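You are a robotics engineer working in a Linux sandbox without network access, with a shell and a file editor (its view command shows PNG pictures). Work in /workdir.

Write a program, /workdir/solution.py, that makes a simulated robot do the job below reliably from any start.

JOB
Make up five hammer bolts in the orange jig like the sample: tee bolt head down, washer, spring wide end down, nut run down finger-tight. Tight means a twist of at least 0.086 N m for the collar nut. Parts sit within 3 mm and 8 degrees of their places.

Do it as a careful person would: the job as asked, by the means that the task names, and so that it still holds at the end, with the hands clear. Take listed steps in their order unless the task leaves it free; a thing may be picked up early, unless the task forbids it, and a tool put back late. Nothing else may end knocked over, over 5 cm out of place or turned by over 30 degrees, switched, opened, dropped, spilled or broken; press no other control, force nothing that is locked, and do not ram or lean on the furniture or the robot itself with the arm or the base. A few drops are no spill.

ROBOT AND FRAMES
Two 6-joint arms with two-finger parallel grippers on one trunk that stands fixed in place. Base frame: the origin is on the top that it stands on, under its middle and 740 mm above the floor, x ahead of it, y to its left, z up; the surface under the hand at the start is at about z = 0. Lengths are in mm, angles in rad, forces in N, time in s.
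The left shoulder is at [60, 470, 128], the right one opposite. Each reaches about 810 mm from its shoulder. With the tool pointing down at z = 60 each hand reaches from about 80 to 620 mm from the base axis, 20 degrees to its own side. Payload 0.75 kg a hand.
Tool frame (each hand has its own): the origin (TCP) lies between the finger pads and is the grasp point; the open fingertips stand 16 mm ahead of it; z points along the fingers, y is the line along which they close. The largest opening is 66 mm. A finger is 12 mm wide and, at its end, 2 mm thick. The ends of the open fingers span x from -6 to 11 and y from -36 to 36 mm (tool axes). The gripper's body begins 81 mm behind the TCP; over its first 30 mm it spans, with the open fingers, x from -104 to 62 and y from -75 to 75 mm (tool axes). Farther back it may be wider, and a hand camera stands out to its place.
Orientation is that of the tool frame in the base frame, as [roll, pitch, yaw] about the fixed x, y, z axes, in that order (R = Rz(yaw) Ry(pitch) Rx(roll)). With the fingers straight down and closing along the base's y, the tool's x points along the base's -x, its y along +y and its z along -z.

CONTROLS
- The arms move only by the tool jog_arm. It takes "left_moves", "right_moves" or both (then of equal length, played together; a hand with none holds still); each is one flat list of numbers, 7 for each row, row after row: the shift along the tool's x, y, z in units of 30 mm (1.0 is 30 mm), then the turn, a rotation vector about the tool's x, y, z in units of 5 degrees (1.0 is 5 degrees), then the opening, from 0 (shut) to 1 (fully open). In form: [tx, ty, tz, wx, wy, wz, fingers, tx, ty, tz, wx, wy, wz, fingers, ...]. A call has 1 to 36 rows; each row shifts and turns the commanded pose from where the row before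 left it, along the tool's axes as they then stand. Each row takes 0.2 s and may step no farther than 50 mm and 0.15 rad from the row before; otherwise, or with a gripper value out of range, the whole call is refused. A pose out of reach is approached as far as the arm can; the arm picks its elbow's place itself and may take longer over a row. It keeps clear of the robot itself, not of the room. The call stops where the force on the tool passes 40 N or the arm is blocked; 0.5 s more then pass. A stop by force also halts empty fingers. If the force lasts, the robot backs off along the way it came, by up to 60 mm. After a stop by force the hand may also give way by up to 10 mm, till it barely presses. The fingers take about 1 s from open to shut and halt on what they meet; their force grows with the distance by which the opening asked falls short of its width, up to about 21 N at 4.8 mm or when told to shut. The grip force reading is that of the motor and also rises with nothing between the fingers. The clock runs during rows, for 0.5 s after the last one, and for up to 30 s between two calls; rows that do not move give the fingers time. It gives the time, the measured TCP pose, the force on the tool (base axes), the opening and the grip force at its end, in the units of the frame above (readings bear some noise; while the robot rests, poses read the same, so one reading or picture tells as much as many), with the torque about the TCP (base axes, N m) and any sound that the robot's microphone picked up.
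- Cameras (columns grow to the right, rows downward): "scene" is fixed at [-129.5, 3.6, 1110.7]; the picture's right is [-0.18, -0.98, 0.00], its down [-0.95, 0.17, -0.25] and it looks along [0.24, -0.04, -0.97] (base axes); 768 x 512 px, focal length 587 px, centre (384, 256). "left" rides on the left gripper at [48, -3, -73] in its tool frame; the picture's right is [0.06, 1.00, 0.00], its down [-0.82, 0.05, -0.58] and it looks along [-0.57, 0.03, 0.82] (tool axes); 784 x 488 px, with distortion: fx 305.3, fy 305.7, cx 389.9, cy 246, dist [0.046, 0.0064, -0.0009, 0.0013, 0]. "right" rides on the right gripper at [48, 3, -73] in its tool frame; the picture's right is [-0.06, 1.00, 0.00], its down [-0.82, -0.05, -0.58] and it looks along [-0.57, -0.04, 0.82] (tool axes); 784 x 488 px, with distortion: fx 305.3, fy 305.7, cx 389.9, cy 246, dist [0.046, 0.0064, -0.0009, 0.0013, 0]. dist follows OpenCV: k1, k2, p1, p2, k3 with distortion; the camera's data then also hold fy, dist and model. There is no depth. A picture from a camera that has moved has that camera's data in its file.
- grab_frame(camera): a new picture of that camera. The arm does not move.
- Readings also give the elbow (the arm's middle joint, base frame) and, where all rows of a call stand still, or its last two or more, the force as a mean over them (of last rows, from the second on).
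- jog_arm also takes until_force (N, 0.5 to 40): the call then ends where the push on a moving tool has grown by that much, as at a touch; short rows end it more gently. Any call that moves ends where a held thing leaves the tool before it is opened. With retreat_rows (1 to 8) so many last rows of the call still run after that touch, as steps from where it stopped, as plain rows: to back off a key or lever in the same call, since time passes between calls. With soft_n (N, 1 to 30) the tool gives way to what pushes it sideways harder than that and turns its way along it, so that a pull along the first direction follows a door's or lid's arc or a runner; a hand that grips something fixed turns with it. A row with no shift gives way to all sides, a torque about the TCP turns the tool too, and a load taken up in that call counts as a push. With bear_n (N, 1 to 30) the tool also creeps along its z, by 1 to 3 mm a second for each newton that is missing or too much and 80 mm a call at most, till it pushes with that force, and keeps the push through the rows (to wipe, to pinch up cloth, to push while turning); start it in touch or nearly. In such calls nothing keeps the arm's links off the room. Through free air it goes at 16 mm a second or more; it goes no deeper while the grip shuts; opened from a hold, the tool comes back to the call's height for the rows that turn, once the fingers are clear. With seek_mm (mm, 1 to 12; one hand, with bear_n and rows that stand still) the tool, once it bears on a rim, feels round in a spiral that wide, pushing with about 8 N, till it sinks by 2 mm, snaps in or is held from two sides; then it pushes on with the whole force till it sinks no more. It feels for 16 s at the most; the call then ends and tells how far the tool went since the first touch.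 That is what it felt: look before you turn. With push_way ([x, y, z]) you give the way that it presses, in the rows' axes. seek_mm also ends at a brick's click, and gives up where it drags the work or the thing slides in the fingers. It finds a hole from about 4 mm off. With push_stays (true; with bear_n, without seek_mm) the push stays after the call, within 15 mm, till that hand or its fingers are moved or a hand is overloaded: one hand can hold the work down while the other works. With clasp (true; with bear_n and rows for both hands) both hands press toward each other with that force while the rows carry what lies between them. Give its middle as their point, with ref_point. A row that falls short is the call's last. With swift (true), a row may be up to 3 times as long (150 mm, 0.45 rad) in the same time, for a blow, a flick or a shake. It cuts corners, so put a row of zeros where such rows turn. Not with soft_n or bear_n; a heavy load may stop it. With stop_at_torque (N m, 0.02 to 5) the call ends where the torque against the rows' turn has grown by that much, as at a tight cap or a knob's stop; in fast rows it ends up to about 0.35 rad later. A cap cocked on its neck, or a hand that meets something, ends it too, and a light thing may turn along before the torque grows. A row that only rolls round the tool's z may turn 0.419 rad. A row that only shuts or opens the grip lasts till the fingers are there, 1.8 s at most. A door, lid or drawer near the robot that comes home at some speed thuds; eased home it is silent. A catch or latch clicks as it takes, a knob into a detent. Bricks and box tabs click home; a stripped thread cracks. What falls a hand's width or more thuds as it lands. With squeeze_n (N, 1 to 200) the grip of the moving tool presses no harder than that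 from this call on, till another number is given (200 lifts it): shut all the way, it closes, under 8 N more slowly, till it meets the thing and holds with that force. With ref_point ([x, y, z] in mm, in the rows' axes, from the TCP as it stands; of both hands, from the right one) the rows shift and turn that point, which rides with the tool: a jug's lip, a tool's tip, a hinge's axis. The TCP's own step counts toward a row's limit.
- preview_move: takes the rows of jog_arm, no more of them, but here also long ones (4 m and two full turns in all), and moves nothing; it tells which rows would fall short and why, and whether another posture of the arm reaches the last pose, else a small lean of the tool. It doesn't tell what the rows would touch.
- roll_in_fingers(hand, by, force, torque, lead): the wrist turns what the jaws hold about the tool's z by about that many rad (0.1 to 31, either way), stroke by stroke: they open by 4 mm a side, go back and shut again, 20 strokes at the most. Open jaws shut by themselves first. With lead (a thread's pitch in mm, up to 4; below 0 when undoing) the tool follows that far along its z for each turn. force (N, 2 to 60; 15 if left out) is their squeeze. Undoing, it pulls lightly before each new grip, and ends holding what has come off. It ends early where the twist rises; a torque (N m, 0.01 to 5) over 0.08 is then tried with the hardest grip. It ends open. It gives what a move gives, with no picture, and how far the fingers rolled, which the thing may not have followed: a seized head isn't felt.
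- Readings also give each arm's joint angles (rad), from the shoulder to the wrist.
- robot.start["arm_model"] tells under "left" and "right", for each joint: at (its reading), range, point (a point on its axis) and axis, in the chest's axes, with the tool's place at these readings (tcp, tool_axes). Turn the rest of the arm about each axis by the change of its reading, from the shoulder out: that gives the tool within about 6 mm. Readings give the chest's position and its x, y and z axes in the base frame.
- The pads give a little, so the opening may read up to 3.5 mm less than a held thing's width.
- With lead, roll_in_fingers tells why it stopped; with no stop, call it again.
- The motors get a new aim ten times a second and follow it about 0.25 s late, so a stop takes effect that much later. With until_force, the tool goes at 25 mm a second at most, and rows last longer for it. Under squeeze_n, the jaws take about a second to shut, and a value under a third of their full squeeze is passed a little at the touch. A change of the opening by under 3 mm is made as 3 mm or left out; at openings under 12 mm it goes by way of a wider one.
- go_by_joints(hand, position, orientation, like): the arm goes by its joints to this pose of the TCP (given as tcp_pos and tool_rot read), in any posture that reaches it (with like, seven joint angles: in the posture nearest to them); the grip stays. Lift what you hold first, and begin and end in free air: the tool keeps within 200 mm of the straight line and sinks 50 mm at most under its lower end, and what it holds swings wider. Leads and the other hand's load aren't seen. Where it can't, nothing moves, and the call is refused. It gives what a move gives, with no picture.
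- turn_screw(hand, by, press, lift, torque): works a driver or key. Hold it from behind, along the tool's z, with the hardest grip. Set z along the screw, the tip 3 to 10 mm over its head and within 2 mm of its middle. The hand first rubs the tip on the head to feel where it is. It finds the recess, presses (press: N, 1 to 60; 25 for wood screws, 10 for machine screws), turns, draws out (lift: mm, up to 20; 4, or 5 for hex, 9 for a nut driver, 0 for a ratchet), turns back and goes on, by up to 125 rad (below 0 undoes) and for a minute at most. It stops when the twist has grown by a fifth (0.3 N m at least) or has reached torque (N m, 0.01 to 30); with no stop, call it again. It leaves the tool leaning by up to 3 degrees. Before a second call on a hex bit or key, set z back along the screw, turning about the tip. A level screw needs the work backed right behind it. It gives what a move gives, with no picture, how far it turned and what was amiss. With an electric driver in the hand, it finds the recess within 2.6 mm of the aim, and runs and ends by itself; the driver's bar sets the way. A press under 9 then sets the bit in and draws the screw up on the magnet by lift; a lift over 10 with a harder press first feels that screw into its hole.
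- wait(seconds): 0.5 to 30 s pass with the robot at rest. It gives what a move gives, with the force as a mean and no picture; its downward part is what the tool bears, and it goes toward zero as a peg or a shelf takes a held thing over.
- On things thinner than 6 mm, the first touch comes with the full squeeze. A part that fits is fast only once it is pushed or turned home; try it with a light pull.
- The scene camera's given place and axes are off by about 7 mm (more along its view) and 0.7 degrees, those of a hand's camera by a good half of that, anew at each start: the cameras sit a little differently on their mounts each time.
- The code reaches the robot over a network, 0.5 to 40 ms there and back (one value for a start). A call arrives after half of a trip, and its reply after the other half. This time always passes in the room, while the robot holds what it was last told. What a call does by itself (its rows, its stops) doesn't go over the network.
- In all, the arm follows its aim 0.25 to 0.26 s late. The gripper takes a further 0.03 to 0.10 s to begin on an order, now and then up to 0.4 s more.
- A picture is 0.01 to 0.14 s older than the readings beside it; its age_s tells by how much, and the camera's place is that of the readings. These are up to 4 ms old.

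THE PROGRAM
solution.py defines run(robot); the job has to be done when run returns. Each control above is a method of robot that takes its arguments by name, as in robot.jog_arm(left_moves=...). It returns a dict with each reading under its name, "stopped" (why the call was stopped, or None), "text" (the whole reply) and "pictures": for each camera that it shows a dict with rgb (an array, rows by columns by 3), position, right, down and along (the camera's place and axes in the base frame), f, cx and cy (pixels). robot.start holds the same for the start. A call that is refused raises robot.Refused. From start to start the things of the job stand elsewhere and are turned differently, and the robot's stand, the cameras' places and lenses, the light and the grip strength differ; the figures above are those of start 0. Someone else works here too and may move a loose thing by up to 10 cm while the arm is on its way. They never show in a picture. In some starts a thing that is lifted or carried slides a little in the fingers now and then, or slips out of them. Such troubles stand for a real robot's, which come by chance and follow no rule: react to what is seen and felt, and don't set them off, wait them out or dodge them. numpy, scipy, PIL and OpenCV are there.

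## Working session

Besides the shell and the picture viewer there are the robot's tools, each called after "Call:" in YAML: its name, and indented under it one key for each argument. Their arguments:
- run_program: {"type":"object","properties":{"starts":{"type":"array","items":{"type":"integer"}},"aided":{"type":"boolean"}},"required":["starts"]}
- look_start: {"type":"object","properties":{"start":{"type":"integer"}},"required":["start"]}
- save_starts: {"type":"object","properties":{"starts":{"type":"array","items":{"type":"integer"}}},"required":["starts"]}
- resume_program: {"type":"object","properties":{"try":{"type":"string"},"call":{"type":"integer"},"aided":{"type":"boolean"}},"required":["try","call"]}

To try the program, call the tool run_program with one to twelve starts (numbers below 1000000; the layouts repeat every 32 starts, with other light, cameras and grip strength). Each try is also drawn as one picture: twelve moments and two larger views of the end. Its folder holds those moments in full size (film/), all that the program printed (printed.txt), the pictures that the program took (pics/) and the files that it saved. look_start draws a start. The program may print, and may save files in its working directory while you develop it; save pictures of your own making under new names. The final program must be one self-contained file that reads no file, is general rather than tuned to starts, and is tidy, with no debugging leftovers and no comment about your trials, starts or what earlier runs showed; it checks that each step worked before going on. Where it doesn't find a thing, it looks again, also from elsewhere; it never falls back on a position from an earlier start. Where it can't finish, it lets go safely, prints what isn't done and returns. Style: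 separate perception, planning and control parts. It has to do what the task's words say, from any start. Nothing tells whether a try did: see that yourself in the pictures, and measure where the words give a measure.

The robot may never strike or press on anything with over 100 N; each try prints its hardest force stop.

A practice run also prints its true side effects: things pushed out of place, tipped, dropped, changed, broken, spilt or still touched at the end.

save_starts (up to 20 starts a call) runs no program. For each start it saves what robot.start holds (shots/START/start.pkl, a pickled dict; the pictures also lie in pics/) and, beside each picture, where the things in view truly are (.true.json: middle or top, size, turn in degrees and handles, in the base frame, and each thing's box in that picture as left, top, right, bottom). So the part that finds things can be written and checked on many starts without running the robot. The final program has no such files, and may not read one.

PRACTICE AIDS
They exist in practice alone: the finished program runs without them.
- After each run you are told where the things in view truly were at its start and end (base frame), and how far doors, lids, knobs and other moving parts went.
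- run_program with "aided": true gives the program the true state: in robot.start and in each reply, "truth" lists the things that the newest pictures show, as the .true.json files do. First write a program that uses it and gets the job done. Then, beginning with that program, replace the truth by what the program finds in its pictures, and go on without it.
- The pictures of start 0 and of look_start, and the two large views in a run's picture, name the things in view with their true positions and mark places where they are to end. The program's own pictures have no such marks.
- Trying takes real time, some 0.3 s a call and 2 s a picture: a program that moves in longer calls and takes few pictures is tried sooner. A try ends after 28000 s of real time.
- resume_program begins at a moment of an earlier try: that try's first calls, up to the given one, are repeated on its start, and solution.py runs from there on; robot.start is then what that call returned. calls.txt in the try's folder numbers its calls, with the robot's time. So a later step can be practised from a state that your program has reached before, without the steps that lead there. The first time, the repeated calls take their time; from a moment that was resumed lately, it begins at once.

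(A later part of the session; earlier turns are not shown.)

```bash
cd /workdir && cat src/a_geometry.py src/b_pictures.py src/c_landmarks.py
```

```text
import copy
import itertools
from dataclasses import dataclass, field
from functools import cached_property

import cv2
import numpy as np
from scipy.spatial.transform import Rotation

# =============================================================================
# Geometry
# =============================================================================

X, Y, Z = np.eye(3)
POINTING_DOWN = np.diag([-1.0, 1.0, -1.0])
DEGREE = np.pi / 180
POSE_STEPS = np.array([0.01] * 3 + [1e-4] * 3)


def turn(vector):
    return cv2.Rodrigues(np.array(vector, float))[0]


def turn_vector(rotation):
    return Rotation.from_matrix(rotation).as_rotvec()


def frame(position=(0, 0, 0), rotation=np.eye(3)):
    pose = np.eye(4)
    pose[:3, :3], pose[:3, 3] = rotation, position
    return pose


def frame_of_axes(position, axes):
    return frame(position, Rotation.from_matrix(np.transpose(axes)).as_matrix())


def inverse(pose):
    return frame(-pose[:3, 3] @ pose[:3, :3], pose[:3, :3].T)


def carry(pose, points):
    return np.asarray(points, float) @ pose[:3, :3].T + pose[:3, 3]


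def shifted(pose, shift):
    return frame(pose[:3, 3] + shift, pose[:3, :3])


def nudged(pose, step):
    """The pose shifted by step[:3] and turned about its own origin by step[3:]."""
    return frame(pose[:3, 3] + step[:3], turn(step[3:]) @ pose[:3, :3])


def difference(pose, other):
    """The step that nudges the other pose into this one."""
    return np.r_[pose[:3, 3] - other[:3, 3], turn_vector(pose[:3, :3] @ other[:3, :3].T)]


def length(vectors):
    return np.linalg.norm(vectors, axis=-1)


def unit(vectors):
    return vectors / np.maximum(length(vectors), 1e-9)[..., None]


def wrapped(angle, period=2 * np.pi):
    return (angle + period / 2) % period - period / 2


def bearing(vector):
    return np.arctan2(vector[1], vector[0])


def toward(angle):
    return np.array([np.cos(angle), np.sin(angle), 0.0])


def slopes(function, x, steps):
    """The value of a function and its Jacobian by finite differences."""
    value = function(x)
    return value, np.array([(function(x + d) - value) / d.sum() for d in np.diag(steps)]).T


class Chain:
    """The kinematics of one arm as its motors read them, in the base frame."""

    MOVING = [0, 1, 3, 4, 5, 6]

    def __init__(self, description, chest):
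        self.home = np.array(description["at"])[self.MOVING]
        self.limits = np.array(description["range"])[self.MOVING]
        self.points = np.array(description["point"])[self.MOVING] + chest
        self.axes = unit(np.array(description["axis"])[self.MOVING])
        self.tool = frame_of_axes(np.add(description["tcp"], chest), description["tool_axes"])
        self.shoulder = self.points[1]

    def forward(self, joints):
        """The tool's pose and its Jacobian."""
        pose, axes, points = np.eye(4), np.empty((6, 3)), np.empty((6, 3))
        for i, angle in enumerate(joints - self.home):
            axes[i], points[i] = pose[:3, :3] @ self.axes[i], carry(pose, self.points[i])
            rotation = turn(self.axes[i] * angle)
            pose = pose @ frame(self.points[i] - rotation @ self.points[i], rotation)
        pose = pose @ self.tool
        return pose, np.vstack([np.cross(axes, pose[:3, 3] - points).T, axes.T])

    def pose(self, joints):
        return self.forward(joints)[0]

    def elbow(self, joints):
        point = self.points[2]
        for i in (1, 0):
            point = self.points[i] + turn(self.axes[i] * (joints[i] - self.home[i])) @ (point - self.points[i])
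        return point

    def solve(self, pose, seed):
        """The joint angles near the seed that give the pose, or None."""
        joints = np.array(seed, float)
        for _ in range(30):
            reached, jacobian = self.forward(joints)
            step = np.linalg.lstsq(jacobian, difference(pose, reached), rcond=None)[0]
            joints += step * min(1.0, 0.5 / max(abs(step).max(), 1e-9))
            if abs(step).max() < 1e-5:
                return joints
        return None

    def sharpen(self, joints, pose):
        """Combines the rounded joint readings with the finer reading of the tool's pose."""
        reached, jacobian = self.forward(joints)
        weights = np.array([1 / 0.07] * 3 + [2000] * 3)
        system = np.vstack([jacobian * weights[:, None], np.eye(6) * 2000])
        wanted = np.r_[difference(pose, reached) * weights, np.zeros(6)]
        return joints + np.linalg.lstsq(system, wanted, rcond=None)[0]


# =============================================================================
# Perception: pictures and edges
# =============================================================================

TABLE_COLOUR = np.array([0.77, 1.0, 0.89])


class View:
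    """A picture with its lens and with the camera's pose in the frame of interest."""

    def __init__(self, picture, pose=None, gains=(1, 1, 1)):
        self.picture, self.rgb, self.gains = picture, picture["rgb"], np.float32(gains)
        self.size = np.array(self.rgb.shape[1::-1])
        self.focal = np.array([picture["f"], picture.get("fy", picture["f"])])
        self.centre = np.array([picture["cx"], picture["cy"]])
        self.distortion = np.array(picture.get("dist", np.zeros(5)), float)
        self.given = frame_of_axes(picture["position"], [picture[k] for k in ("right", "down", "along")])
        self.pose = self.given if pose is None else pose
        self.free = np.ones(self.rgb.shape[:2], bool)

    @property
    def eye(self):
        return self.pose[:3, 3]

    def seen_from(self, pose):
        """The same picture with another pose of the camera."""
        view = copy.copy(self)
        view.pose = pose
        return view

    @cached_property
    def colour(self):
        return cv2.GaussianBlur(self.rgb * self.gains, (0, 0), 0.7)

    @cached_property
    def metal(self):
        """Per pixel, from 0 to 1: greyer, yellower or brighter than the table nearby, and not wood or orange."""
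        green, warm, light = greenness(self.colour), warmth(self.colour), self.colour[..., 1]
        table = (green > 0.05) & (warm < 0.01) & self.free
        sums = (np.dstack([green, warm, light, table]) * table[..., None]).astype(np.float32)
        sums = cv2.GaussianBlur(cv2.resize(sums, None, fx=1 / 8, fy=1 / 8, interpolation=cv2.INTER_AREA), (0, 0), 4)
        sums = cv2.resize(sums, tuple(self.size.tolist())) + 0.02 * np.array([0.065, -0.04, np.median(light), 1])
        table_green, table_warm, table_light = np.moveaxis(sums[..., :3] / sums[..., 3:], 2, 0)
        unlike = np.max([(0.85 - green / table_green) / 0.17, (warm - table_warm - 0.014) / 0.018,
                         (light / table_light - 1.25) / 0.2], axis=0)
        return (np.clip(np.minimum(unlike, (0.13 - warm) / 0.05), 0, 1) * self.free).astype(np.float32)

    @cached_property
    def near_metal(self):
        return cv2.dilate(self.metal, np.ones((5, 5)))

    def project(self, points, pose=None):
        pose = self.pose if pose is None else pose
        seen = (np.asarray(points, float) - pose[:3, 3]) @ pose[:3, :3]
        depth = np.maximum(seen[..., 2], 0.3 * length(seen))
        x, y = seen[..., 0] / depth, seen[..., 1] / depth
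        k1, k2, p1, p2, k3 = self.distortion
        r = x * x + y * y
        gain = 1 + r * (k1 + r * (k2 + r * k3))
        bent = [x * gain + 2 * p1 * x * y + p2 * (r + 2 * x * x),
                y * gain + 2 * p2 * x * y + p1 * (r + 2 * y * y)]
        return np.stack(bent, -1) * self.focal + self.centre

    def on_level(self, pixels, height):
        """Where the rays through the pixels meet a level plane."""
        flat = (np.array(pixels, float).reshape(-1, 1, 2) - self.centre) / self.focal
        flat = cv2.undistortPoints(flat, np.eye(3), self.distortion).reshape(-1, 2)
        rays = np.c_[flat, np.ones(len(flat))] @ self.pose[:3, :3].T
        return self.eye + rays * ((height - self.eye[2]) / np.minimum(rays[:, 2], -1e-3))[:, None]

    def lookup(self, image, pixels):
        columns, rows = (np.clip(np.rint(pixels[..., i]), 0, self.size[i] - 1).astype(int) for i in (0, 1))
        return image[rows, columns]

    def shows(self, pixels, border=4):
        inside = ((pixels >= border) & (pixels < self.size - border)).all(-1)
        return inside & self.lookup(self.free, pixels)

    def sample(self, pixels):
        pixels = pixels.astype(np.float32)
        return cv2.remap(self.colour, pixels[..., 0], pixels[..., 1], cv2.INTER_LINEAR,
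                         borderMode=cv2.BORDER_REPLICATE)

    def edge_field(self, blur):
        """Per pixel, the edge's strength (0 to 1) times the cosine and sine of twice its angle."""
        cache = self.__dict__.setdefault("fields", {})
        if blur not in cache:
            dx, dy = (cv2.Sobel(self.colour, cv2.CV_32F, *order) / 8 for order in ((1, 0), (0, 1)))
            doubled = np.dstack([(dx * dx - dy * dy).sum(2), (2 * dx * dy).sum(2)])
            knee = 1.5 + 0.035 * cv2.blur(self.colour.mean(2), (9, 9))
            doubled /= (length(doubled) + knee * knee)[..., None]
            cache[blur] = cv2.GaussianBlur(doubled, (0, 0), blur)
        return cache[blur]

    def outline(self, points, tangents, pose=None):
        """The pixels of edge points and the edges' normals in the picture."""
        pixels = self.project(points, pose)
        along = unit(self.project(points + 0.1 * tangents, pose) - pixels)
        return pixels, np.stack([-along[..., 1], along[..., 0]], -1)

    def agreement(self, pixels, normals, blur):
        """For each point, how well the picture has an edge with that normal there."""
        found = self.lookup(self.edge_field(blur), pixels)
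        nx, ny = normals[..., 0], normals[..., 1]
        return found[..., 0] * (nx * nx - ny * ny) + found[..., 1] * 2 * nx * ny

    def trace(self, pixels, normals, reach, judge):
        """Searches along each normal for the edge that the judge rates best.

        Returns the edges' pixels and which of them were found."""
        offsets = np.arange(-reach - 3, reach + 3.01, 0.5)
        line = pixels[:, None] + normals[:, None] * offsets[:, None]
        aside = normals[:, None, ::-1] * [1, -1]
        profile = sum(self.sample(line + aside * k) for k in (-1, 0, 1)) / 3
        strength, weight = judge(profile, offsets / reach)
        peak = (strength >= np.roll(strength, 1, 1)) & (strength >= np.roll(strength, -1, 1))
        merit = strength * weight * peak * (abs(offsets) <= reach) * self.shows(line)
        best = np.clip(merit.argmax(1), 1, len(offsets) - 2)
        rows = np.arange(len(best))
        before, top, after = (strength[rows, best + k] for k in (-1, 0, 1))
        finer = np.clip(0.5 * (before - after) / np.minimum(before - 2 * top + after, -1e-6), -1, 1)
        return pixels + normals * (offsets[best] + 0.5 * finer)[:, None], merit[rows, best] > 0


def white_balance(view):
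    """The gains that give the table, which fills most of the picture, its usual green."""
    colours = view.rgb[view.free] + 1.0
    ratios = colours / colours[:, 1:2]
    return TABLE_COLOUR / np.median(ratios[ratios[:, 0] < 0.96], axis=0)


def rise(profile):
    """The slope along profiles that are sampled every half pixel, per pixel."""
    return sum(np.roll(profile, -k, 1) - np.roll(profile, k, 1) for k in (1, 2)) / 3


def any_edge(profile, nearness):
    strength = length(rise(profile))
    return strength, (strength > 2.5) * np.exp(-nearness ** 2) / np.sqrt(strength + 5)


def redness(colour):
    return (colour[..., 0] - colour[..., 1]) / (colour.sum(-1) + 20)


def greenness(colour):
    return (colour[..., 1] - (colour[..., 0] + colour[..., 2]) / 2) / (colour.sum(-1) + 20)


def warmth(colour):
    return (colour[..., 0] - colour[..., 2]) / (colour.sum(-1) + 20)


def segment(start, end, count):
    """Edge points and their tangents along a straight piece."""
    start, end = np.array(start, float), np.array(end, float)
    shares = (np.arange(count) + 0.5) / count
    return start + np.outer(shares, end - start), np.tile(unit(end - start), (count, 1))


def circle(radius, height, count, start=0.0, end=2 * np.pi):
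    angles = start + (np.arange(count) + 0.5) / count * (end - start)
    cos, sin = np.cos(angles), np.sin(angles)
    return np.c_[radius * cos, radius * sin, np.full(count, height)], np.c_[-sin, cos, 0 * cos]


def joined(pieces):
    return tuple(np.concatenate(column) for column in zip(*pieces))


def fit_edges(misses, x, steps, spread, scale, rounds=4):
    """Robust Gauss-Newton on the misses (pixels), with a prior that holds x near zero.

    Returns x, the misses, and the information that they give on x."""
    prior = np.diag(1 / np.square(spread))
    for _ in range(rounds):
        miss, jacobian = slopes(misses, x, steps)
        weighted = jacobian.T / (1 + (miss / scale) ** 2) / (0.7 * scale) ** 2
        information = weighted @ jacobian
        x = x - np.linalg.solve(information + prior, weighted @ miss + prior @ x)
    return x, misses(x), information


# =============================================================================
# Perception: the jig, the fingers and the arms' true geometry
#
# The world frame lies on the table under the jig's middle, y along the jig.
# =============================================================================

JIG_HALF = np.array([28.2, 175.3])
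JIG_TOP = 24.6
POCKET_HALF = np.array([6.5, 17.7])
POCKET_MOUTH = 22.4
POCKET_FLOOR = 14.0
POCKETS = np.outer(np.arange(-2, 3), 64 * Y)


def rectangle(middle, half, heights, spacing):
    """The sides at +x, +y, -x and -y, each at its own height, with outward normals."""
    corners = np.array([[1, -1], [1, 1], [-1, 1], [-1, -1], [1, -1]]) * half + middle[:2]
    return joined(segment([*a, z], [*b, z], int(length(b - a) / spacing))
                  for a, b, z in zip(corners, corners[1:], heights))


def jig_rim(profile, nearness):
    strength = -rise(profile[..., 0] - profile[..., 1])
    red = redness(profile)
    return strength, (strength > 3) & (np.roll(red, 6, 1) > 0.12) & (np.roll(red, -6, 1) < -0.008)


def pocket_rim(profile, nearness):
    strength = rise(profile[..., 0])
    red = redness(profile)
    return strength, (strength > 3) & (np.roll(red, 6, 1) > 0.08) & (np.roll(red, -6, 1) > 0.12)


def orange_patch(view):
    """The pose and the length of the largest orange patch before the robot, or None."""
    mask = (redness(view.colour) > 0.14) & view.free
    count, labels = cv2.connectedComponents(mask.astype(np.uint8))
    best, best_area = None, 2000
    for label in np.flatnonzero(np.bincount(labels.ravel(), minlength=count)[1:] > 150) + 1:
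        points = view.on_level(np.argwhere(labels == label)[:, ::-1], 0.8 * JIG_TOP)[:, :2]
        corners = cv2.boxPoints(cv2.minAreaRect(points.astype(np.float32))).astype(float)
        across, along = sorted(np.diff(corners[:3], axis=0), key=length)
        middle, area = corners.mean(0), length(across) * length(along)
        if area > best_area and length(across) < 120 and 0 < middle[0] < 650 and abs(middle[1]) < 450:
            heading = wrapped(bearing(along) - np.pi / 2, np.pi)
            best, best_area = (frame([*middle, 0], turn(heading * Z)), length(along)), area
    return best


def fit_jig(view, empty_pockets, reach):
    """The camera's pose by the jig's edges and the information on it, or None."""
    sides = np.r_[view.eye[:2], -view.eye[:2]] > np.tile(JIG_HALF, 2)
    rims = [(rectangle(np.zeros(3), JIG_HALF, np.where(sides, 0, JIG_TOP), 5.5), jig_rim)]
    if len(empty_pockets):
        pockets = joined(rectangle(p, POCKET_HALF, [POCKET_MOUTH] * 4, 3.2) for p in empty_pockets)
        rims.append((pockets, pocket_rim))
    step = np.zeros(6)
    for radius in [r for r in (45, 30, 20, 12, 6) if r <= reach] + [3, 3]:
        found = []
        for (points, tangents), judge in rims:
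            pixels, normals = view.outline(points, tangents, nudged(view.pose, step))
            edges, seen = view.trace(pixels, normals, radius, judge)
            found.append((points[seen], edges[seen], normals[seen]))
        points, edges, normals = joined(found)
        if len(points) < 25:
            return None
        step, miss, information = fit_edges(
            lambda x: ((view.project(points, nudged(view.pose, x)) - edges) * normals).sum(1),
            step, POSE_STEPS, [30] * 3 + [0.15] * 3, max(radius / 4, 0.5), rounds=5)
    return (nudged(view.pose, step), information) if np.median(abs(miss)) < 0.4 else None


def finger_corners(opening, side):
    """The outline of a finger in the tool frame: down the pad, across the tip and up the back."""
    pad = opening / 2
    return np.array([[-10.9, pad + 0.9, -32], [-2.4, pad + 0.9, 17.9], [7.9, pad + 0.9, 17.8],
                     [9.6, pad + 0.8, 14], [16.1, pad + 12.2, -16]]) * [1, side, 1]


def finger_edges(opening):
    pieces = []
    for side in (-1, 1):
        corners = finger_corners(opening, side)
        pieces += [segment(corners[i], corners[i + 1], count) for i, count in ((0, 30), (1, 8), (3, 24))]
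    return joined(pieces)


def past_fingers(view, camera, opening):
    """The part of a hand camera's picture that the fingers leave free."""
    free = np.ones(view.rgb.shape[:2], np.uint8)
    for side in (-1, 1):
        corners = finger_corners(opening, side)
        outline = view.project(np.vstack([corners[0] + 0.5 * (corners[0] - corners[1]), corners]), camera)
        knee = view.project(corners[4] + 0.7 * (corners[4] - corners[3]), camera)
        far = view.centre[0] + side * 3000
        polygon = np.vstack([outline, knee, [far, knee[1] - 60], [far, 3000]])
        cv2.fillPoly(free, [np.rint(polygon).astype(np.int32)], 0)
    return cv2.erode(free, np.ones((7, 7), np.uint8)) > 0


def fit_fingers(view, camera, opening, reach):
    """The camera's pose in the tool frame by the fingers' edges and the information on it."""
    view = View(view.picture)
    points, tangents = finger_edges(opening)
    shifts = np.array(list(itertools.product(np.arange(-reach, reach + 0.1), repeat=3)))
    normals = view.outline(points, tangents, camera)[1]
    merit = view.agreement(view.project(points - shifts[:, None], camera), normals, 3).mean(1)
    camera = shifted(camera, shifts[merit.argmax()])
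    step = np.zeros(6)
    for radius in (6, 3, 3):
        pixels, normals = view.outline(points, tangents, nudged(camera, step))
        edges, seen = view.trace(pixels, normals, radius, any_edge)
        step, miss, information = fit_edges(
            lambda x: ((view.project(points, nudged(camera, x)) - edges) * normals).sum(1)[seen],
            step, POSE_STEPS, [5] * 3 + [0.3 * DEGREE] * 3, max(radius / 4, 0.5))
    good = seen.mean() > 0.5 and np.median(abs(miss)) < 0.6
    return (nudged(camera, step), information) if good else None


def cross_matrix(vector):
    return np.cross(np.eye(3), vector)


class Calibration:
    """Where an arm's tool and camera truly are for given joint readings.

    The unknowns are the pose of the arm's foot, the zero of each joint beyond
    the first, and the camera's seat on the hand."""

    SPREAD = np.r_[40, 40, 1.5, np.array([0.35, 0.35, 4, 0.8, 0.8, 3.5, 3.5, 3.5]) * DEGREE,
                   3.5, 3.5, 3.5, [0.22 * DEGREE] * 3]
    JIG_NOISE = np.array([0.2] * 3 + [0.06 * DEGREE] * 3)
    FINGER_NOISE = np.array([0.3] * 3 + [0.15 * DEGREE] * 3)

    def __init__(self, chain, seat):
        self.chain, self.given_seat = chain, seat
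        self.foot = frame(chain.shoulder * [1, 1, 0])
        self.anchor(np.eye(4))

    def anchor(self, jig):
        """Starts afresh from a rough pose of the jig in the base frame."""
        self.given_foot = inverse(jig) @ self.foot
        self.values = np.zeros(len(self.SPREAD))
        self.covariance = np.diag(self.SPREAD ** 2)
        self.sightings = []

    @property
    def base(self):
        return nudged(self.given_foot, self.values[:6]) @ inverse(self.foot)

    @property
    def zeros(self):
        return np.r_[0, self.values[6:11]]

    @property
    def seat(self):
        return nudged(self.given_seat, self.values[11:])

    @property
    def shoulder(self):
        return carry(self.base, self.chain.shoulder)

    def tool(self, joints):
        return self.base @ self.chain.pose(joints + self.zeros)

    def joints_for(self, pose, seed):
        joints = self.chain.solve(inverse(self.base) @ pose, seed + self.zeros)
        return None if joints is None else joints - self.zeros

    def camera(self, joints):
        """The camera's pose and its Jacobian; in the tool frame if there are no joints."""
        if joints is None:
            return self.seat, np.eye(6, len(self.SPREAD), 11)
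        base = self.base
        tool, by_joints = self.chain.forward(joints + self.zeros)
        tool = base @ tool
        camera = tool @ self.seat
        by_foot, by_tool = np.eye(6), np.eye(6)
        by_foot[:3, 3:] = -cross_matrix(camera[:3, 3] - carry(base, self.foot[:3, 3]))
        by_tool[:3, 3:] = -cross_matrix(camera[:3, 3] - tool[:3, 3])
        by_joints = by_tool @ np.kron(np.eye(2), base[:3, :3]) @ by_joints
        return camera, np.hstack([by_foot, by_joints[:, 1:], np.kron(np.eye(2), tool[:3, :3])])

    def doubt(self, joints, point):
        """How many millimetres a world point may lie from where the camera is thought to see it."""
        camera, jacobian = self.camera(joints)
        jacobian = jacobian[:3] - cross_matrix(point - camera[:3, 3]) @ jacobian[3:]
        return np.sqrt(np.trace(jacobian @ self.covariance @ jacobian.T))

    def add(self, joints, pose, information):
        """Takes in a measured pose of the camera, in the tool frame if there are no joints."""
        noise = np.diag((self.FINGER_NOISE if joints is None else self.JIG_NOISE) ** 2)
        self.sightings.append((joints, pose, information @ np.linalg.inv(np.eye(6) + noise @ information)))
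        for _ in range(4 if len(self.sightings) < 12 else 1):
            system, pull = np.diag(self.SPREAD ** -2.0), -self.values / self.SPREAD ** 2
            for joints, pose, weight in self.sightings:
                camera, jacobian = self.camera(joints)
                miss = difference(pose, camera)
                if len(self.sightings) >= 12:
                    weight = weight / (1 + miss @ weight @ miss / 40)
                system += jacobian.T @ weight @ jacobian
                pull += jacobian.T @ weight @ miss
            self.covariance = np.linalg.inv(system)
            self.values = self.values + self.covariance @ pull
```

```bash
cd /workdir && cat src/d_shapes.py src/d_tfixtures.py src/d_zparts.py
```

```text
# =============================================================================
# Perception: the shapes of the parts
#
# A part's frame lies in the middle of its underside, z along its axis.
# =============================================================================

EDGE_SPACING = 2.0
FINE_BITS = 4


def ring(radius, height):
    return circle(radius, height, int(2 * np.pi * radius / EDGE_SPACING))


def line(start, end):
    return segment(start, end, max(1, round(length(np.subtract(end, start)) / EDGE_SPACING)))


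class Prism:
    """A convex piece of a part, with an outline that runs counter-clockwise."""

    def __init__(self, outline, low, high):
        self.low, self.high = low, high
        self.outline = np.array(outline, float)
        sides = unit(np.roll(self.outline, -1, 0) - self.outline)
        outward = np.c_[sides[:, 1], -sides[:, 0], np.zeros(len(sides))]
        self.normals = np.vstack([outward, Z, -Z])
        self.offsets = np.r_[(outward[:, :2] * self.outline).sum(1), high, -low]
        self.sharp = self.outline[(sides * np.roll(sides, 1, 0)).sum(1) < 0.7]
        self.corners = np.vstack([np.c_[self.outline, np.full(len(sides), z)] for z in (low, high)])

    @cached_property
    def fixed_edges(self):
        rims = [line([*a, z], [*b, z]) for z in (self.low, self.high)
                for a, b in zip(self.outline, np.roll(self.outline, -1, 0))]
        return joined(rims + [line([*a, self.low], [*a, self.high]) for a in self.sharp])

    def edges(self, eye):
        return self.fixed_edges

    def hides(self, points, eye):
        room = self.offsets - 0.1 - points @ self.normals.T
        rate = (eye - points) @ self.normals.T + 1e-9
        enters = np.where(rate < 0, room / rate, 0).max(1)
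        leaves = np.where(rate > 0, room / rate, 1).min(1)
        return np.maximum(enters, 0) < leaves


class Cylinder(Prism):
    def __init__(self, radius, low, high):
        super().__init__(circle(radius, 0, 20)[0][:, :2], low, high)
        self.radius = radius

    @cached_property
    def fixed_edges(self):
        return joined(ring(self.radius, z) for z in (self.low, self.high))

    def edges(self, eye):
        half = np.arccos(min(1.0, self.radius / max(length(eye[:2]), 1e-6)))
        feet = [self.radius * toward(bearing(eye) + angle) for angle in (half, -half)]
        return joined([self.fixed_edges] + [line(p + self.low * Z, p + self.high * Z) for p in feet])


class Solid:
    """A part made of convex pieces, with marks such as the rims of a bore."""

    def __init__(self, pieces, marks, hole=None):
        self.pieces, self.marks, self.hole = pieces, joined(marks), hole
        self.corners = np.vstack([piece.corners for piece in pieces])

    def edges(self, eye):
        points, tangents = joined([piece.edges(eye) for piece in self.pieces] + [self.marks])
        seen = ~np.any([piece.hides(points, eye) for piece in self.pieces], axis=0)
        return points[seen], tangents[seen]

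    def paint(self, canvas, project):
        for piece in self.pieces:
            cv2.fillConvexPoly(canvas, cv2.convexHull(project(piece.corners)), 1, shift=FINE_BITS)
        if self.hole is not None:
            cv2.fillPoly(canvas, [project(self.hole)], 0, shift=FINE_BITS)


class Coil:
    """A conical spring whose wire lies flat for half a turn at either end."""

    def __init__(self, wide, narrow, height, wire, turns):
        self.wire = wire
        wound = np.linspace(0, turns, int(24 * turns))
        radii, angles = np.linspace(wide, narrow, len(wound)), 2 * np.pi * wound
        heights = np.interp(wound, [0.5, turns - 0.5], [wire, height - wire])
        self.points = np.c_[radii * np.cos(angles), radii * np.sin(angles), heights]
        self.tangents = unit(np.gradient(self.points, axis=0))
        self.corners = np.vstack([circle(wide + wire, 0, 20)[0], circle(narrow + wire, height, 20)[0]])
        self.pieces = [self]

    def edges(self, eye):
        aside = self.wire * unit(np.cross(self.tangents, eye - self.points))
        return np.vstack([self.points + aside, self.points - aside]), np.vstack([self.tangents] * 2)

    def paint(self, canvas, project):
        scale = length(np.ptp(project(self.corners), axis=0)) / 2 ** FINE_BITS / 50
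        cv2.polylines(canvas, [project(self.points)], False, 1, max(1, round(2.2 * self.wire * scale)), shift=FINE_BITS)


def tee_head(half_length, half_width, rounding):
    angles = np.linspace(0, np.pi / 2, 5)
    arc = np.c_[np.cos(angles), np.sin(angles)] * rounding + [half_length - rounding, half_width - rounding]
    half = np.vstack([[half_length, -half_width], arc])
    return np.vstack([half, -half])


@dataclass(frozen=True, eq=False)
class Kind:
    """A kind of part.

    rests: the tilts of its axis at which it can lie still, upright first.
    period: the turn about its axis after which it looks the same, 0 if it is round.
    rights_from: a tilt from which it falls back on its underside.
    seat: the height of its underside in the finished hammer bolt.
    grips: the height on its axis where it is gripped and its width there, upright and otherwise.
    bite: how far the fingertips reach past that height."""

    name: str
    shape: object
    height: float
    rests: tuple
    period: float
    rights_from: float
    seat: float
    grips: tuple
    bite: float

    def resting(self, tilt, heading, place):
        """Its pose when it rests so tilted, with its middle over a place on a support."""
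        rotation = turn(heading * Z) @ turn(tilt * X)
        middle = rotation @ (self.height / 2 * Z)
        lowest = (self.shape.corners @ rotation[2]).min()
        return frame(place - [middle[0], middle[1], lowest], rotation)


BOLT = Kind("bolt", Solid([Prism(tee_head(17, 6, 4), 0, 10.3), Cylinder(5.75, 10.3, 51.6)], [ring(4.9, 52)]),
            height=52, rests=(0, 90 * DEGREE), period=np.pi, rights_from=4 * DEGREE,
            seat=POCKET_FLOOR, grips=((43, 12), (40, 12)), bite=9)
WASHER = Kind("washer", Solid([Cylinder(17.9, 0, 4)], [ring(8.45, 4)], hole=ring(8.45, 4)[0]),
              height=4, rests=(0,), period=0, rights_from=0,
              seat=JIG_TOP, grips=((2, 36), (2, 36)), bite=5)
SPRING = Kind("spring", Coil(15.1, 10.8, 24, 0.95, 4.75),
              height=24, rests=(0, 99 * DEGREE, np.pi), period=2 * np.pi, rights_from=28 * DEGREE,
              seat=JIG_TOP + 4, grips=((9, 30), (9, 30)), bite=3)
HEXAGON = [10.3 * toward(corner * np.pi / 3)[:2] for corner in range(6)]
NUT = Kind("nut", Solid([Cylinder(12.9, 0, 3.2), Prism(HEXAGON, 3.2, 12.6)], [ring(5.45, 12.6), ring(5.45, 0)]),
           height=13, rests=(0, 110 * DEGREE, np.pi), period=np.pi / 3, rights_from=35 * DEGREE,
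           seat=JIG_TOP + 28, grips=((8, 18), (2.5, 26)), bite=3.5)
KINDS = (BOLT, WASHER, SPRING, NUT)


@dataclass(eq=False)
class Part:
    kind: Kind
    pose: np.ndarray
    score: float = 0.0

    @property
    def middle(self):
        return carry(self.pose, self.kind.height / 2 * Z)

    @property
    def tilt(self):
        return np.arccos(np.clip(self.pose[2, 2], -1, 1))

    @property
    def upright(self):
        return self.tilt < 0.5

    @property
    def lying(self):
        return 0.5 <= self.tilt < np.pi - 0.5

    @property
    def grip(self):
        return self.kind.grips[0 if self.upright else 1][0]

    @property
    def width(self):
        return self.kind.grips[0 if self.upright else 1][1]

    @property
    def floor(self):
        return carry(self.pose, self.kind.shape.corners)[:, 2].min()


# =============================================================================
# Perception: the racks and the sample's stand
# =============================================================================

FACES = np.vstack([circle(1, 0, 16, -np.pi / 16, 31 * np.pi / 16)[0], Z])
RACK_PLATE, RACK_PEG, RACK_TOP = 6.0, 18.0, 26.0
SAMPLE_TOP, CARD_TOP = 70.0, 112.0


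def block(points, grow=0.0):
    """An obstacle that stands on the table: its extent along each of the FACES."""
    return (np.asarray(points) @ FACES.T).max(0) + grow


def post(place, radius, top):
    return block(ring(radius, top)[0] + place * [1, 1, 0])


def blocks_of(part):
    return [block(carry(part.pose, piece.corners)) for piece in part.kind.shape.pieces]


def outside(obstacle, points):
    """How far points lie beside an obstacle's footprint; negative within it."""
    return (np.asarray(points) @ FACES[:-1].T - obstacle[:-1]).max(-1)


def votes(views, masks, points):
    """For each point, how many pictures show it, and in how many it lies before the mask."""
    shown, hits = np.zeros((2, *points.shape[:-1]), int)
    for view, mask in zip(views, masks):
        pixels = view.project(points)
        seen = view.shows(pixels)
        shown += seen
        hits += seen & (view.lookup(mask, pixels) > 0)
    return shown, hits


@dataclass
class Fixtures:
    """The wooden racks, and the stand with the sample and its card, as obstacles."""

    racks: list = field(default_factory=list)
    stands: list = field(default_factory=list)
    jig: np.ndarray = field(default_factory=lambda: block(rectangle(0 * Z, JIG_HALF, [JIG_TOP] * 4, 2)[0]))

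    def supports(self, kind, place):
        """The heights on which a part of this kind can rest near the place."""
        heights, within = [], False
        on_rack = [RACK_PLATE, RACK_PEG] if kind is WASHER else [RACK_PLATE]
        for obstacle, tops in [(self.jig, [JIG_TOP])] + [(rack, on_rack) for rack in self.racks]:
            beside = outside(obstacle, place)
            heights += tops if beside < 5 else []
            within |= beside < -20
        return heights + ([] if within else [0.0])

    def holds_sample(self, place):
        return any(outside(stand, place) < 4 for stand in self.stands)


def find_fixtures(views):
    """Finds the wooden plates; the one with a card upright on a long side bears the sample."""
    wood = [warmth(view.colour) > 0.14 for view in views]
    table = [redness(view.colour) < -0.02 for view in views]
    card = [~w & ~t & (view.colour.mean(2) > 70) for view, w, t in zip(views, wood, table)]
    grid = np.stack(np.meshgrid(np.arange(-400, 450, 4.0), np.arange(-660, 660, 4.0), [RACK_PLATE]), -1)[:, :, 0]
    fixtures = Fixtures()
    mask = (votes(views, wood, grid)[1] > votes(views, table, grid)[1]) & (outside(fixtures.jig, grid) > 12)
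    count, labels = cv2.connectedComponents(cv2.morphologyEx(mask.astype(np.uint8), cv2.MORPH_OPEN, np.ones((2, 2))))
    for label in np.flatnonzero(np.bincount(labels.ravel(), minlength=count)[1:] > 200) + 1:
        footprint = grid[labels == label] * [1, 1, 0]
        corners = np.c_[cv2.boxPoints(cv2.minAreaRect(footprint[:, :2].astype(np.float32))), np.zeros(4)]
        sides = sorted(zip(corners, np.roll(corners, 1, 0)), key=lambda side: -length(side[0] - side[1]))[:2]
        rear = segment(*max(sides, key=lambda side: side[0][0] + side[1][0]), 12)[0]
        shown, white = votes(views, card, rear + np.outer([45, 60, 75], Z)[:, None])
        if white.sum() > 0.5 * shown.sum() and abs(rear[:, 1].mean()) < 450:
            rear += 0.15 * (footprint.mean(0) - rear.mean(0))
            fixtures.stands += [block(footprint + SAMPLE_TOP * Z), block(rear + (CARD_TOP - 12) * Z, 12)]
        else:
            fixtures.racks.append(block(footprint + RACK_TOP * Z))
    return fixtures


# =============================================================================
# Perception: finding the parts
# =============================================================================

FAINT, CLEAR, SURE = 0.2, 0.36, 0.5
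RESTING = (4, 4, 0.3, 0.01, 0.01, 0.25)
GRIPPED = (3, 0.3, 3, 0.01, 0.12, 0.1)


def match(view, shape, pose, reach):
    """Slides the shape's edges over the picture by up to so many pixels.

    Returns the merit of the best place and the pose that is shifted there, level."""
    points, tangents = shape.edges(carry(inverse(pose), view.eye))
    pixels, normals = view.outline(carry(pose, points), tangents @ pose[:3, :3].T)
    step = max(2, round(reach / 7))
    steps = np.arange(-(reach // step), reach // step + 1) * step
    shifts = np.stack(np.meshgrid(steps, steps), -1).reshape(-1, 1, 2)
    moved = pixels + shifts
    merit = view.agreement(moved, normals, 0.75 * step) * view.lookup(view.near_metal, moved) - 0.15
    merit = (merit * view.shows(moved)).mean(1)
    middle = carry(pose, points.mean(0))
    best = view.on_level(view.project(middle) + shifts[merit.argmax()], middle[2])[0]
    return merit.max(), shifted(pose, best - middle)


def edge_support(view, shape, pose):
    """How well the shape's edges agree with the picture, and the share of them that is in sight."""
    points, tangents = shape.edges(carry(inverse(pose), view.eye))
    pixels, normals = view.outline(carry(pose, points), tangents @ pose[:3, :3].T)
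    shown = view.shows(pixels)
    agreement = view.agreement(pixels, normals, 0.6) * view.lookup(view.near_metal, pixels)
    return max(0.0, agreement[shown].sum()) / max(shown.sum(), 1), shown.mean()


def overlap(view, shape, pose):
    """How well the shape's silhouette coincides with the metal round it, from 0 to 1."""
    outline = view.project(carry(pose, shape.corners))
    border = max(2, round(5 * view.focal[0] / length(pose[:3, 3] - view.eye)))
    low = np.clip(outline.min(0).astype(int) - border, 0, view.size - 1)
    high = np.clip(outline.max(0).astype(int) + border + 1, low + 1, view.size)
    window = np.s_[low[1]:high[1], low[0]:high[0]]
    canvas = np.zeros(view.free[window].shape, np.uint8)
    shape.paint(canvas, lambda points: np.int32((view.project(carry(pose, points)) - low) * 2 ** FINE_BITS))
    inside, metal = canvas * view.free[window], view.metal[window]
    return (inside * metal).sum() / (np.maximum(inside, metal).sum() + 1)


def likeness(view, shape, pose):
    agreement, shown = edge_support(view, shape, pose)
    return np.sqrt(agreement) * overlap(view, shape, pose) * min(1.0, shown / 0.75)


def fit_shape(views, shape, pose, spread, radii=(4, 2.5, 2)):
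    """The pose near the given one that puts the shape's edges on those of the pictures."""
    step = np.zeros(6)
    for radius in radii:
        now, traces = nudged(pose, step), []
        for view in views:
            points, tangents = shape.edges(carry(inverse(now), view.eye))
            pixels, normals = view.outline(carry(now, points), tangents @ now[:3, :3].T)
            edges, seen = view.trace(pixels, normals, radius, any_edge)
            seen &= view.agreement(edges, normals, 0.6) > 0.2
            traces.append((view, points[seen], edges[seen], normals[seen]))

        def misses(x):
            return np.concatenate([((view.project(carry(nudged(pose, x), points)) - edges) * normals).sum(1)
                                   for view, points, edges, normals in traces])

        step = fit_edges(misses, step, POSE_STEPS, spread, max(radius / 3, 0.8), rounds=2)[0]
    return nudged(pose, step)


def spots(view):
    """The pixels where a patch of metal of about a part's size lies."""
    scale = view.focal[0] / view.eye[2]
    edgy = cv2.dilate(length(view.edge_field(0.6)), np.ones((int(6 * scale) + 1,) * 2)) > 0.5
    metal = cv2.morphologyEx(view.metal, cv2.MORPH_OPEN, np.ones((2, 2))) * edgy
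    density = cv2.GaussianBlur(metal, (0, 0), 11 * scale) - 0.7 * cv2.blur(view.metal, (int(70 * scale),) * 2)
    peaks = (density == cv2.dilate(density, np.ones((int(28 * scale),) * 2))) & (density > 0.12)
    peaks = np.argwhere(peaks)[:, ::-1].astype(float)
    return peaks[view.shows(peaks, 10)]


def headings(kind, tilt):
    """The headings worth trying for a part that rests at this tilt."""
    if 0 < tilt < np.pi:
        return np.arange(16) * np.pi / 8
    count = {BOLT: 8, WASHER: 1, SPRING: 8, NUT: 3}[kind]
    return np.arange(count) / count * kind.period


def fitted(views, kind, pose, spread=RESTING):
    pose = fit_shape(views, kind.shape, pose, spread)
    return Part(kind, pose, likeness(views[-1], kind.shape, pose))


def identify(view, pixel, fixtures, reach=13.0):
    """The parts, of any kind and however they rest, that best explain the picture near the pixel."""
    tries = []
    for kind in KINDS:
        for tilt in kind.rests:
            middle = Part(kind, kind.resting(tilt, 0, 0 * Z)).middle[2]
            for height in fixtures.supports(kind, view.on_level(pixel, middle + RACK_PLATE)[0]):
                place = view.on_level(pixel, middle + height)[0] - middle * Z
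                pixels = int(reach * view.focal[0] / (view.eye[2] - middle))
                found = [match(view, kind.shape, kind.resting(tilt, heading, place), pixels)
                         for heading in headings(kind, tilt)]
                found.sort(key=lambda item: -item[0])
                tries += [Part(kind, pose, likeness(view, kind.shape, pose)) for _, pose in found[:2]]
    tries.sort(key=lambda part: -part.score)
    return sorted((fitted([view], part.kind, part.pose) for part in tries[:7]), key=merit, reverse=True)


def confirmed(views, part):
    """The part as fitted to, and rated by, all the pictures that have it in plain sight."""
    shape = part.kind.shape
    views = [view for view in views if length((part.middle - view.eye)[:2]) < 1.2 * view.eye[2]
             and view.shows(view.project(carry(part.pose, shape.corners))).mean() > 0.8]
    if len(views) < 2:
        return Part(part.kind, part.pose, 0.85 * part.score)
    pose = fit_shape(views, shape, part.pose, RESTING, (3, 2))
    scores = sorted(likeness(view, shape, fit_shape([view], shape, pose, (1, 1, 0.1, 0.01, 0.01, 0.01), (2,)))
                    for view in views)
    return Part(part.kind, pose, np.mean(scores[-max(2, len(scores) - 1):]))


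def merit(part):
    """The score, less for a part that does not stand as such parts mostly do."""
    return part.score * (1.0 if part.tilt < 0.3 else 0.85)


def covers(part, view, pixel):
    outline = cv2.convexHull(view.project(carry(part.pose, part.kind.shape.corners)).astype(np.float32))
    return cv2.pointPolygonTest(outline, tuple(pixel), True) > -2


def find_parts(views, fixtures, allowed):
    """All loose parts that the pictures show at allowed places, the surest first."""
    found = []
    for view in views:
        for pixel in spots(view):
            place = view.on_level(pixel, 12)[0]
            if (not allowed(place) or length((place - view.eye)[:2]) > 1.1 * view.eye[2]
                    or any(part.score > SURE and covers(part, view, pixel) for part in found)):
                continue
            tries = [part for part in identify(view, pixel, fixtures) if part.score > FAINT]
            found += sorted((confirmed(views, part) for part in tries[:5]), key=merit)[-1:]
    parts = []
    for part in sorted(found, key=merit, reverse=True):
        if part.score > FAINT and all(length((part.middle - other.middle)[:2]) > 22 for other in parts):
            parts.append(part)
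    return parts


def find_held(view, camera, held):
    """The held part in the tool frame, allowing for a slide or a swivel between the pads."""
    view = view.seen_from(camera)
    pivot = frame([PAD_MIDDLE, 0, FINGERTIP - held.kind.bite])
    points, tangents = held.kind.shape.edges(carry(inverse(held.pose), view.eye))
    slips = []
    for x, z, swivel in itertools.product(range(-6, 7, 2), range(-6, 11, 2), np.arange(-3, 4) * 8 * DEGREE):
        pose = nudged(pivot, np.array([x, 0, z, 0, swivel, 0])) @ inverse(pivot) @ held.pose
        pixels, normals = view.outline(carry(pose, points), tangents @ pose[:3, :3].T)
        agreement = view.agreement(pixels, normals, 2.0) * view.lookup(view.near_metal, pixels) - 0.15
        slips.append(((agreement * view.shows(pixels)).mean(), pose))
    slips.sort(key=lambda slip: -slip[0])
    still = fitted([view], held.kind, held.pose, GRIPPED)
    slid = max((fitted([view], held.kind, pose, GRIPPED) for _, pose in slips[:4]), key=lambda part: part.score)
    return slid if slid.score > 1.1 * still.score else still


def find_seated(view, kind, guess, below):
    """The part that has been put on a stack, with those below it as they are known."""
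    if below:
        view = view.seen_from(view.pose)
        shank = Cylinder(6.5, kind.seat + kind.height - BOLT.seat, BOLT.height)
        outline = np.int32(view.project(carry(below[0].pose, shank.corners)))
        view.free = cv2.fillConvexPoly(view.free.astype(np.uint8), cv2.convexHull(outline), 0) > 0
    return max((fitted([view], kind, pose, (3, 3, 1.5, 0.03, 0.03, 0.2))
                for pose in (guess, match(view, kind.shape, guess, 12)[1])), key=lambda part: part.score)
```

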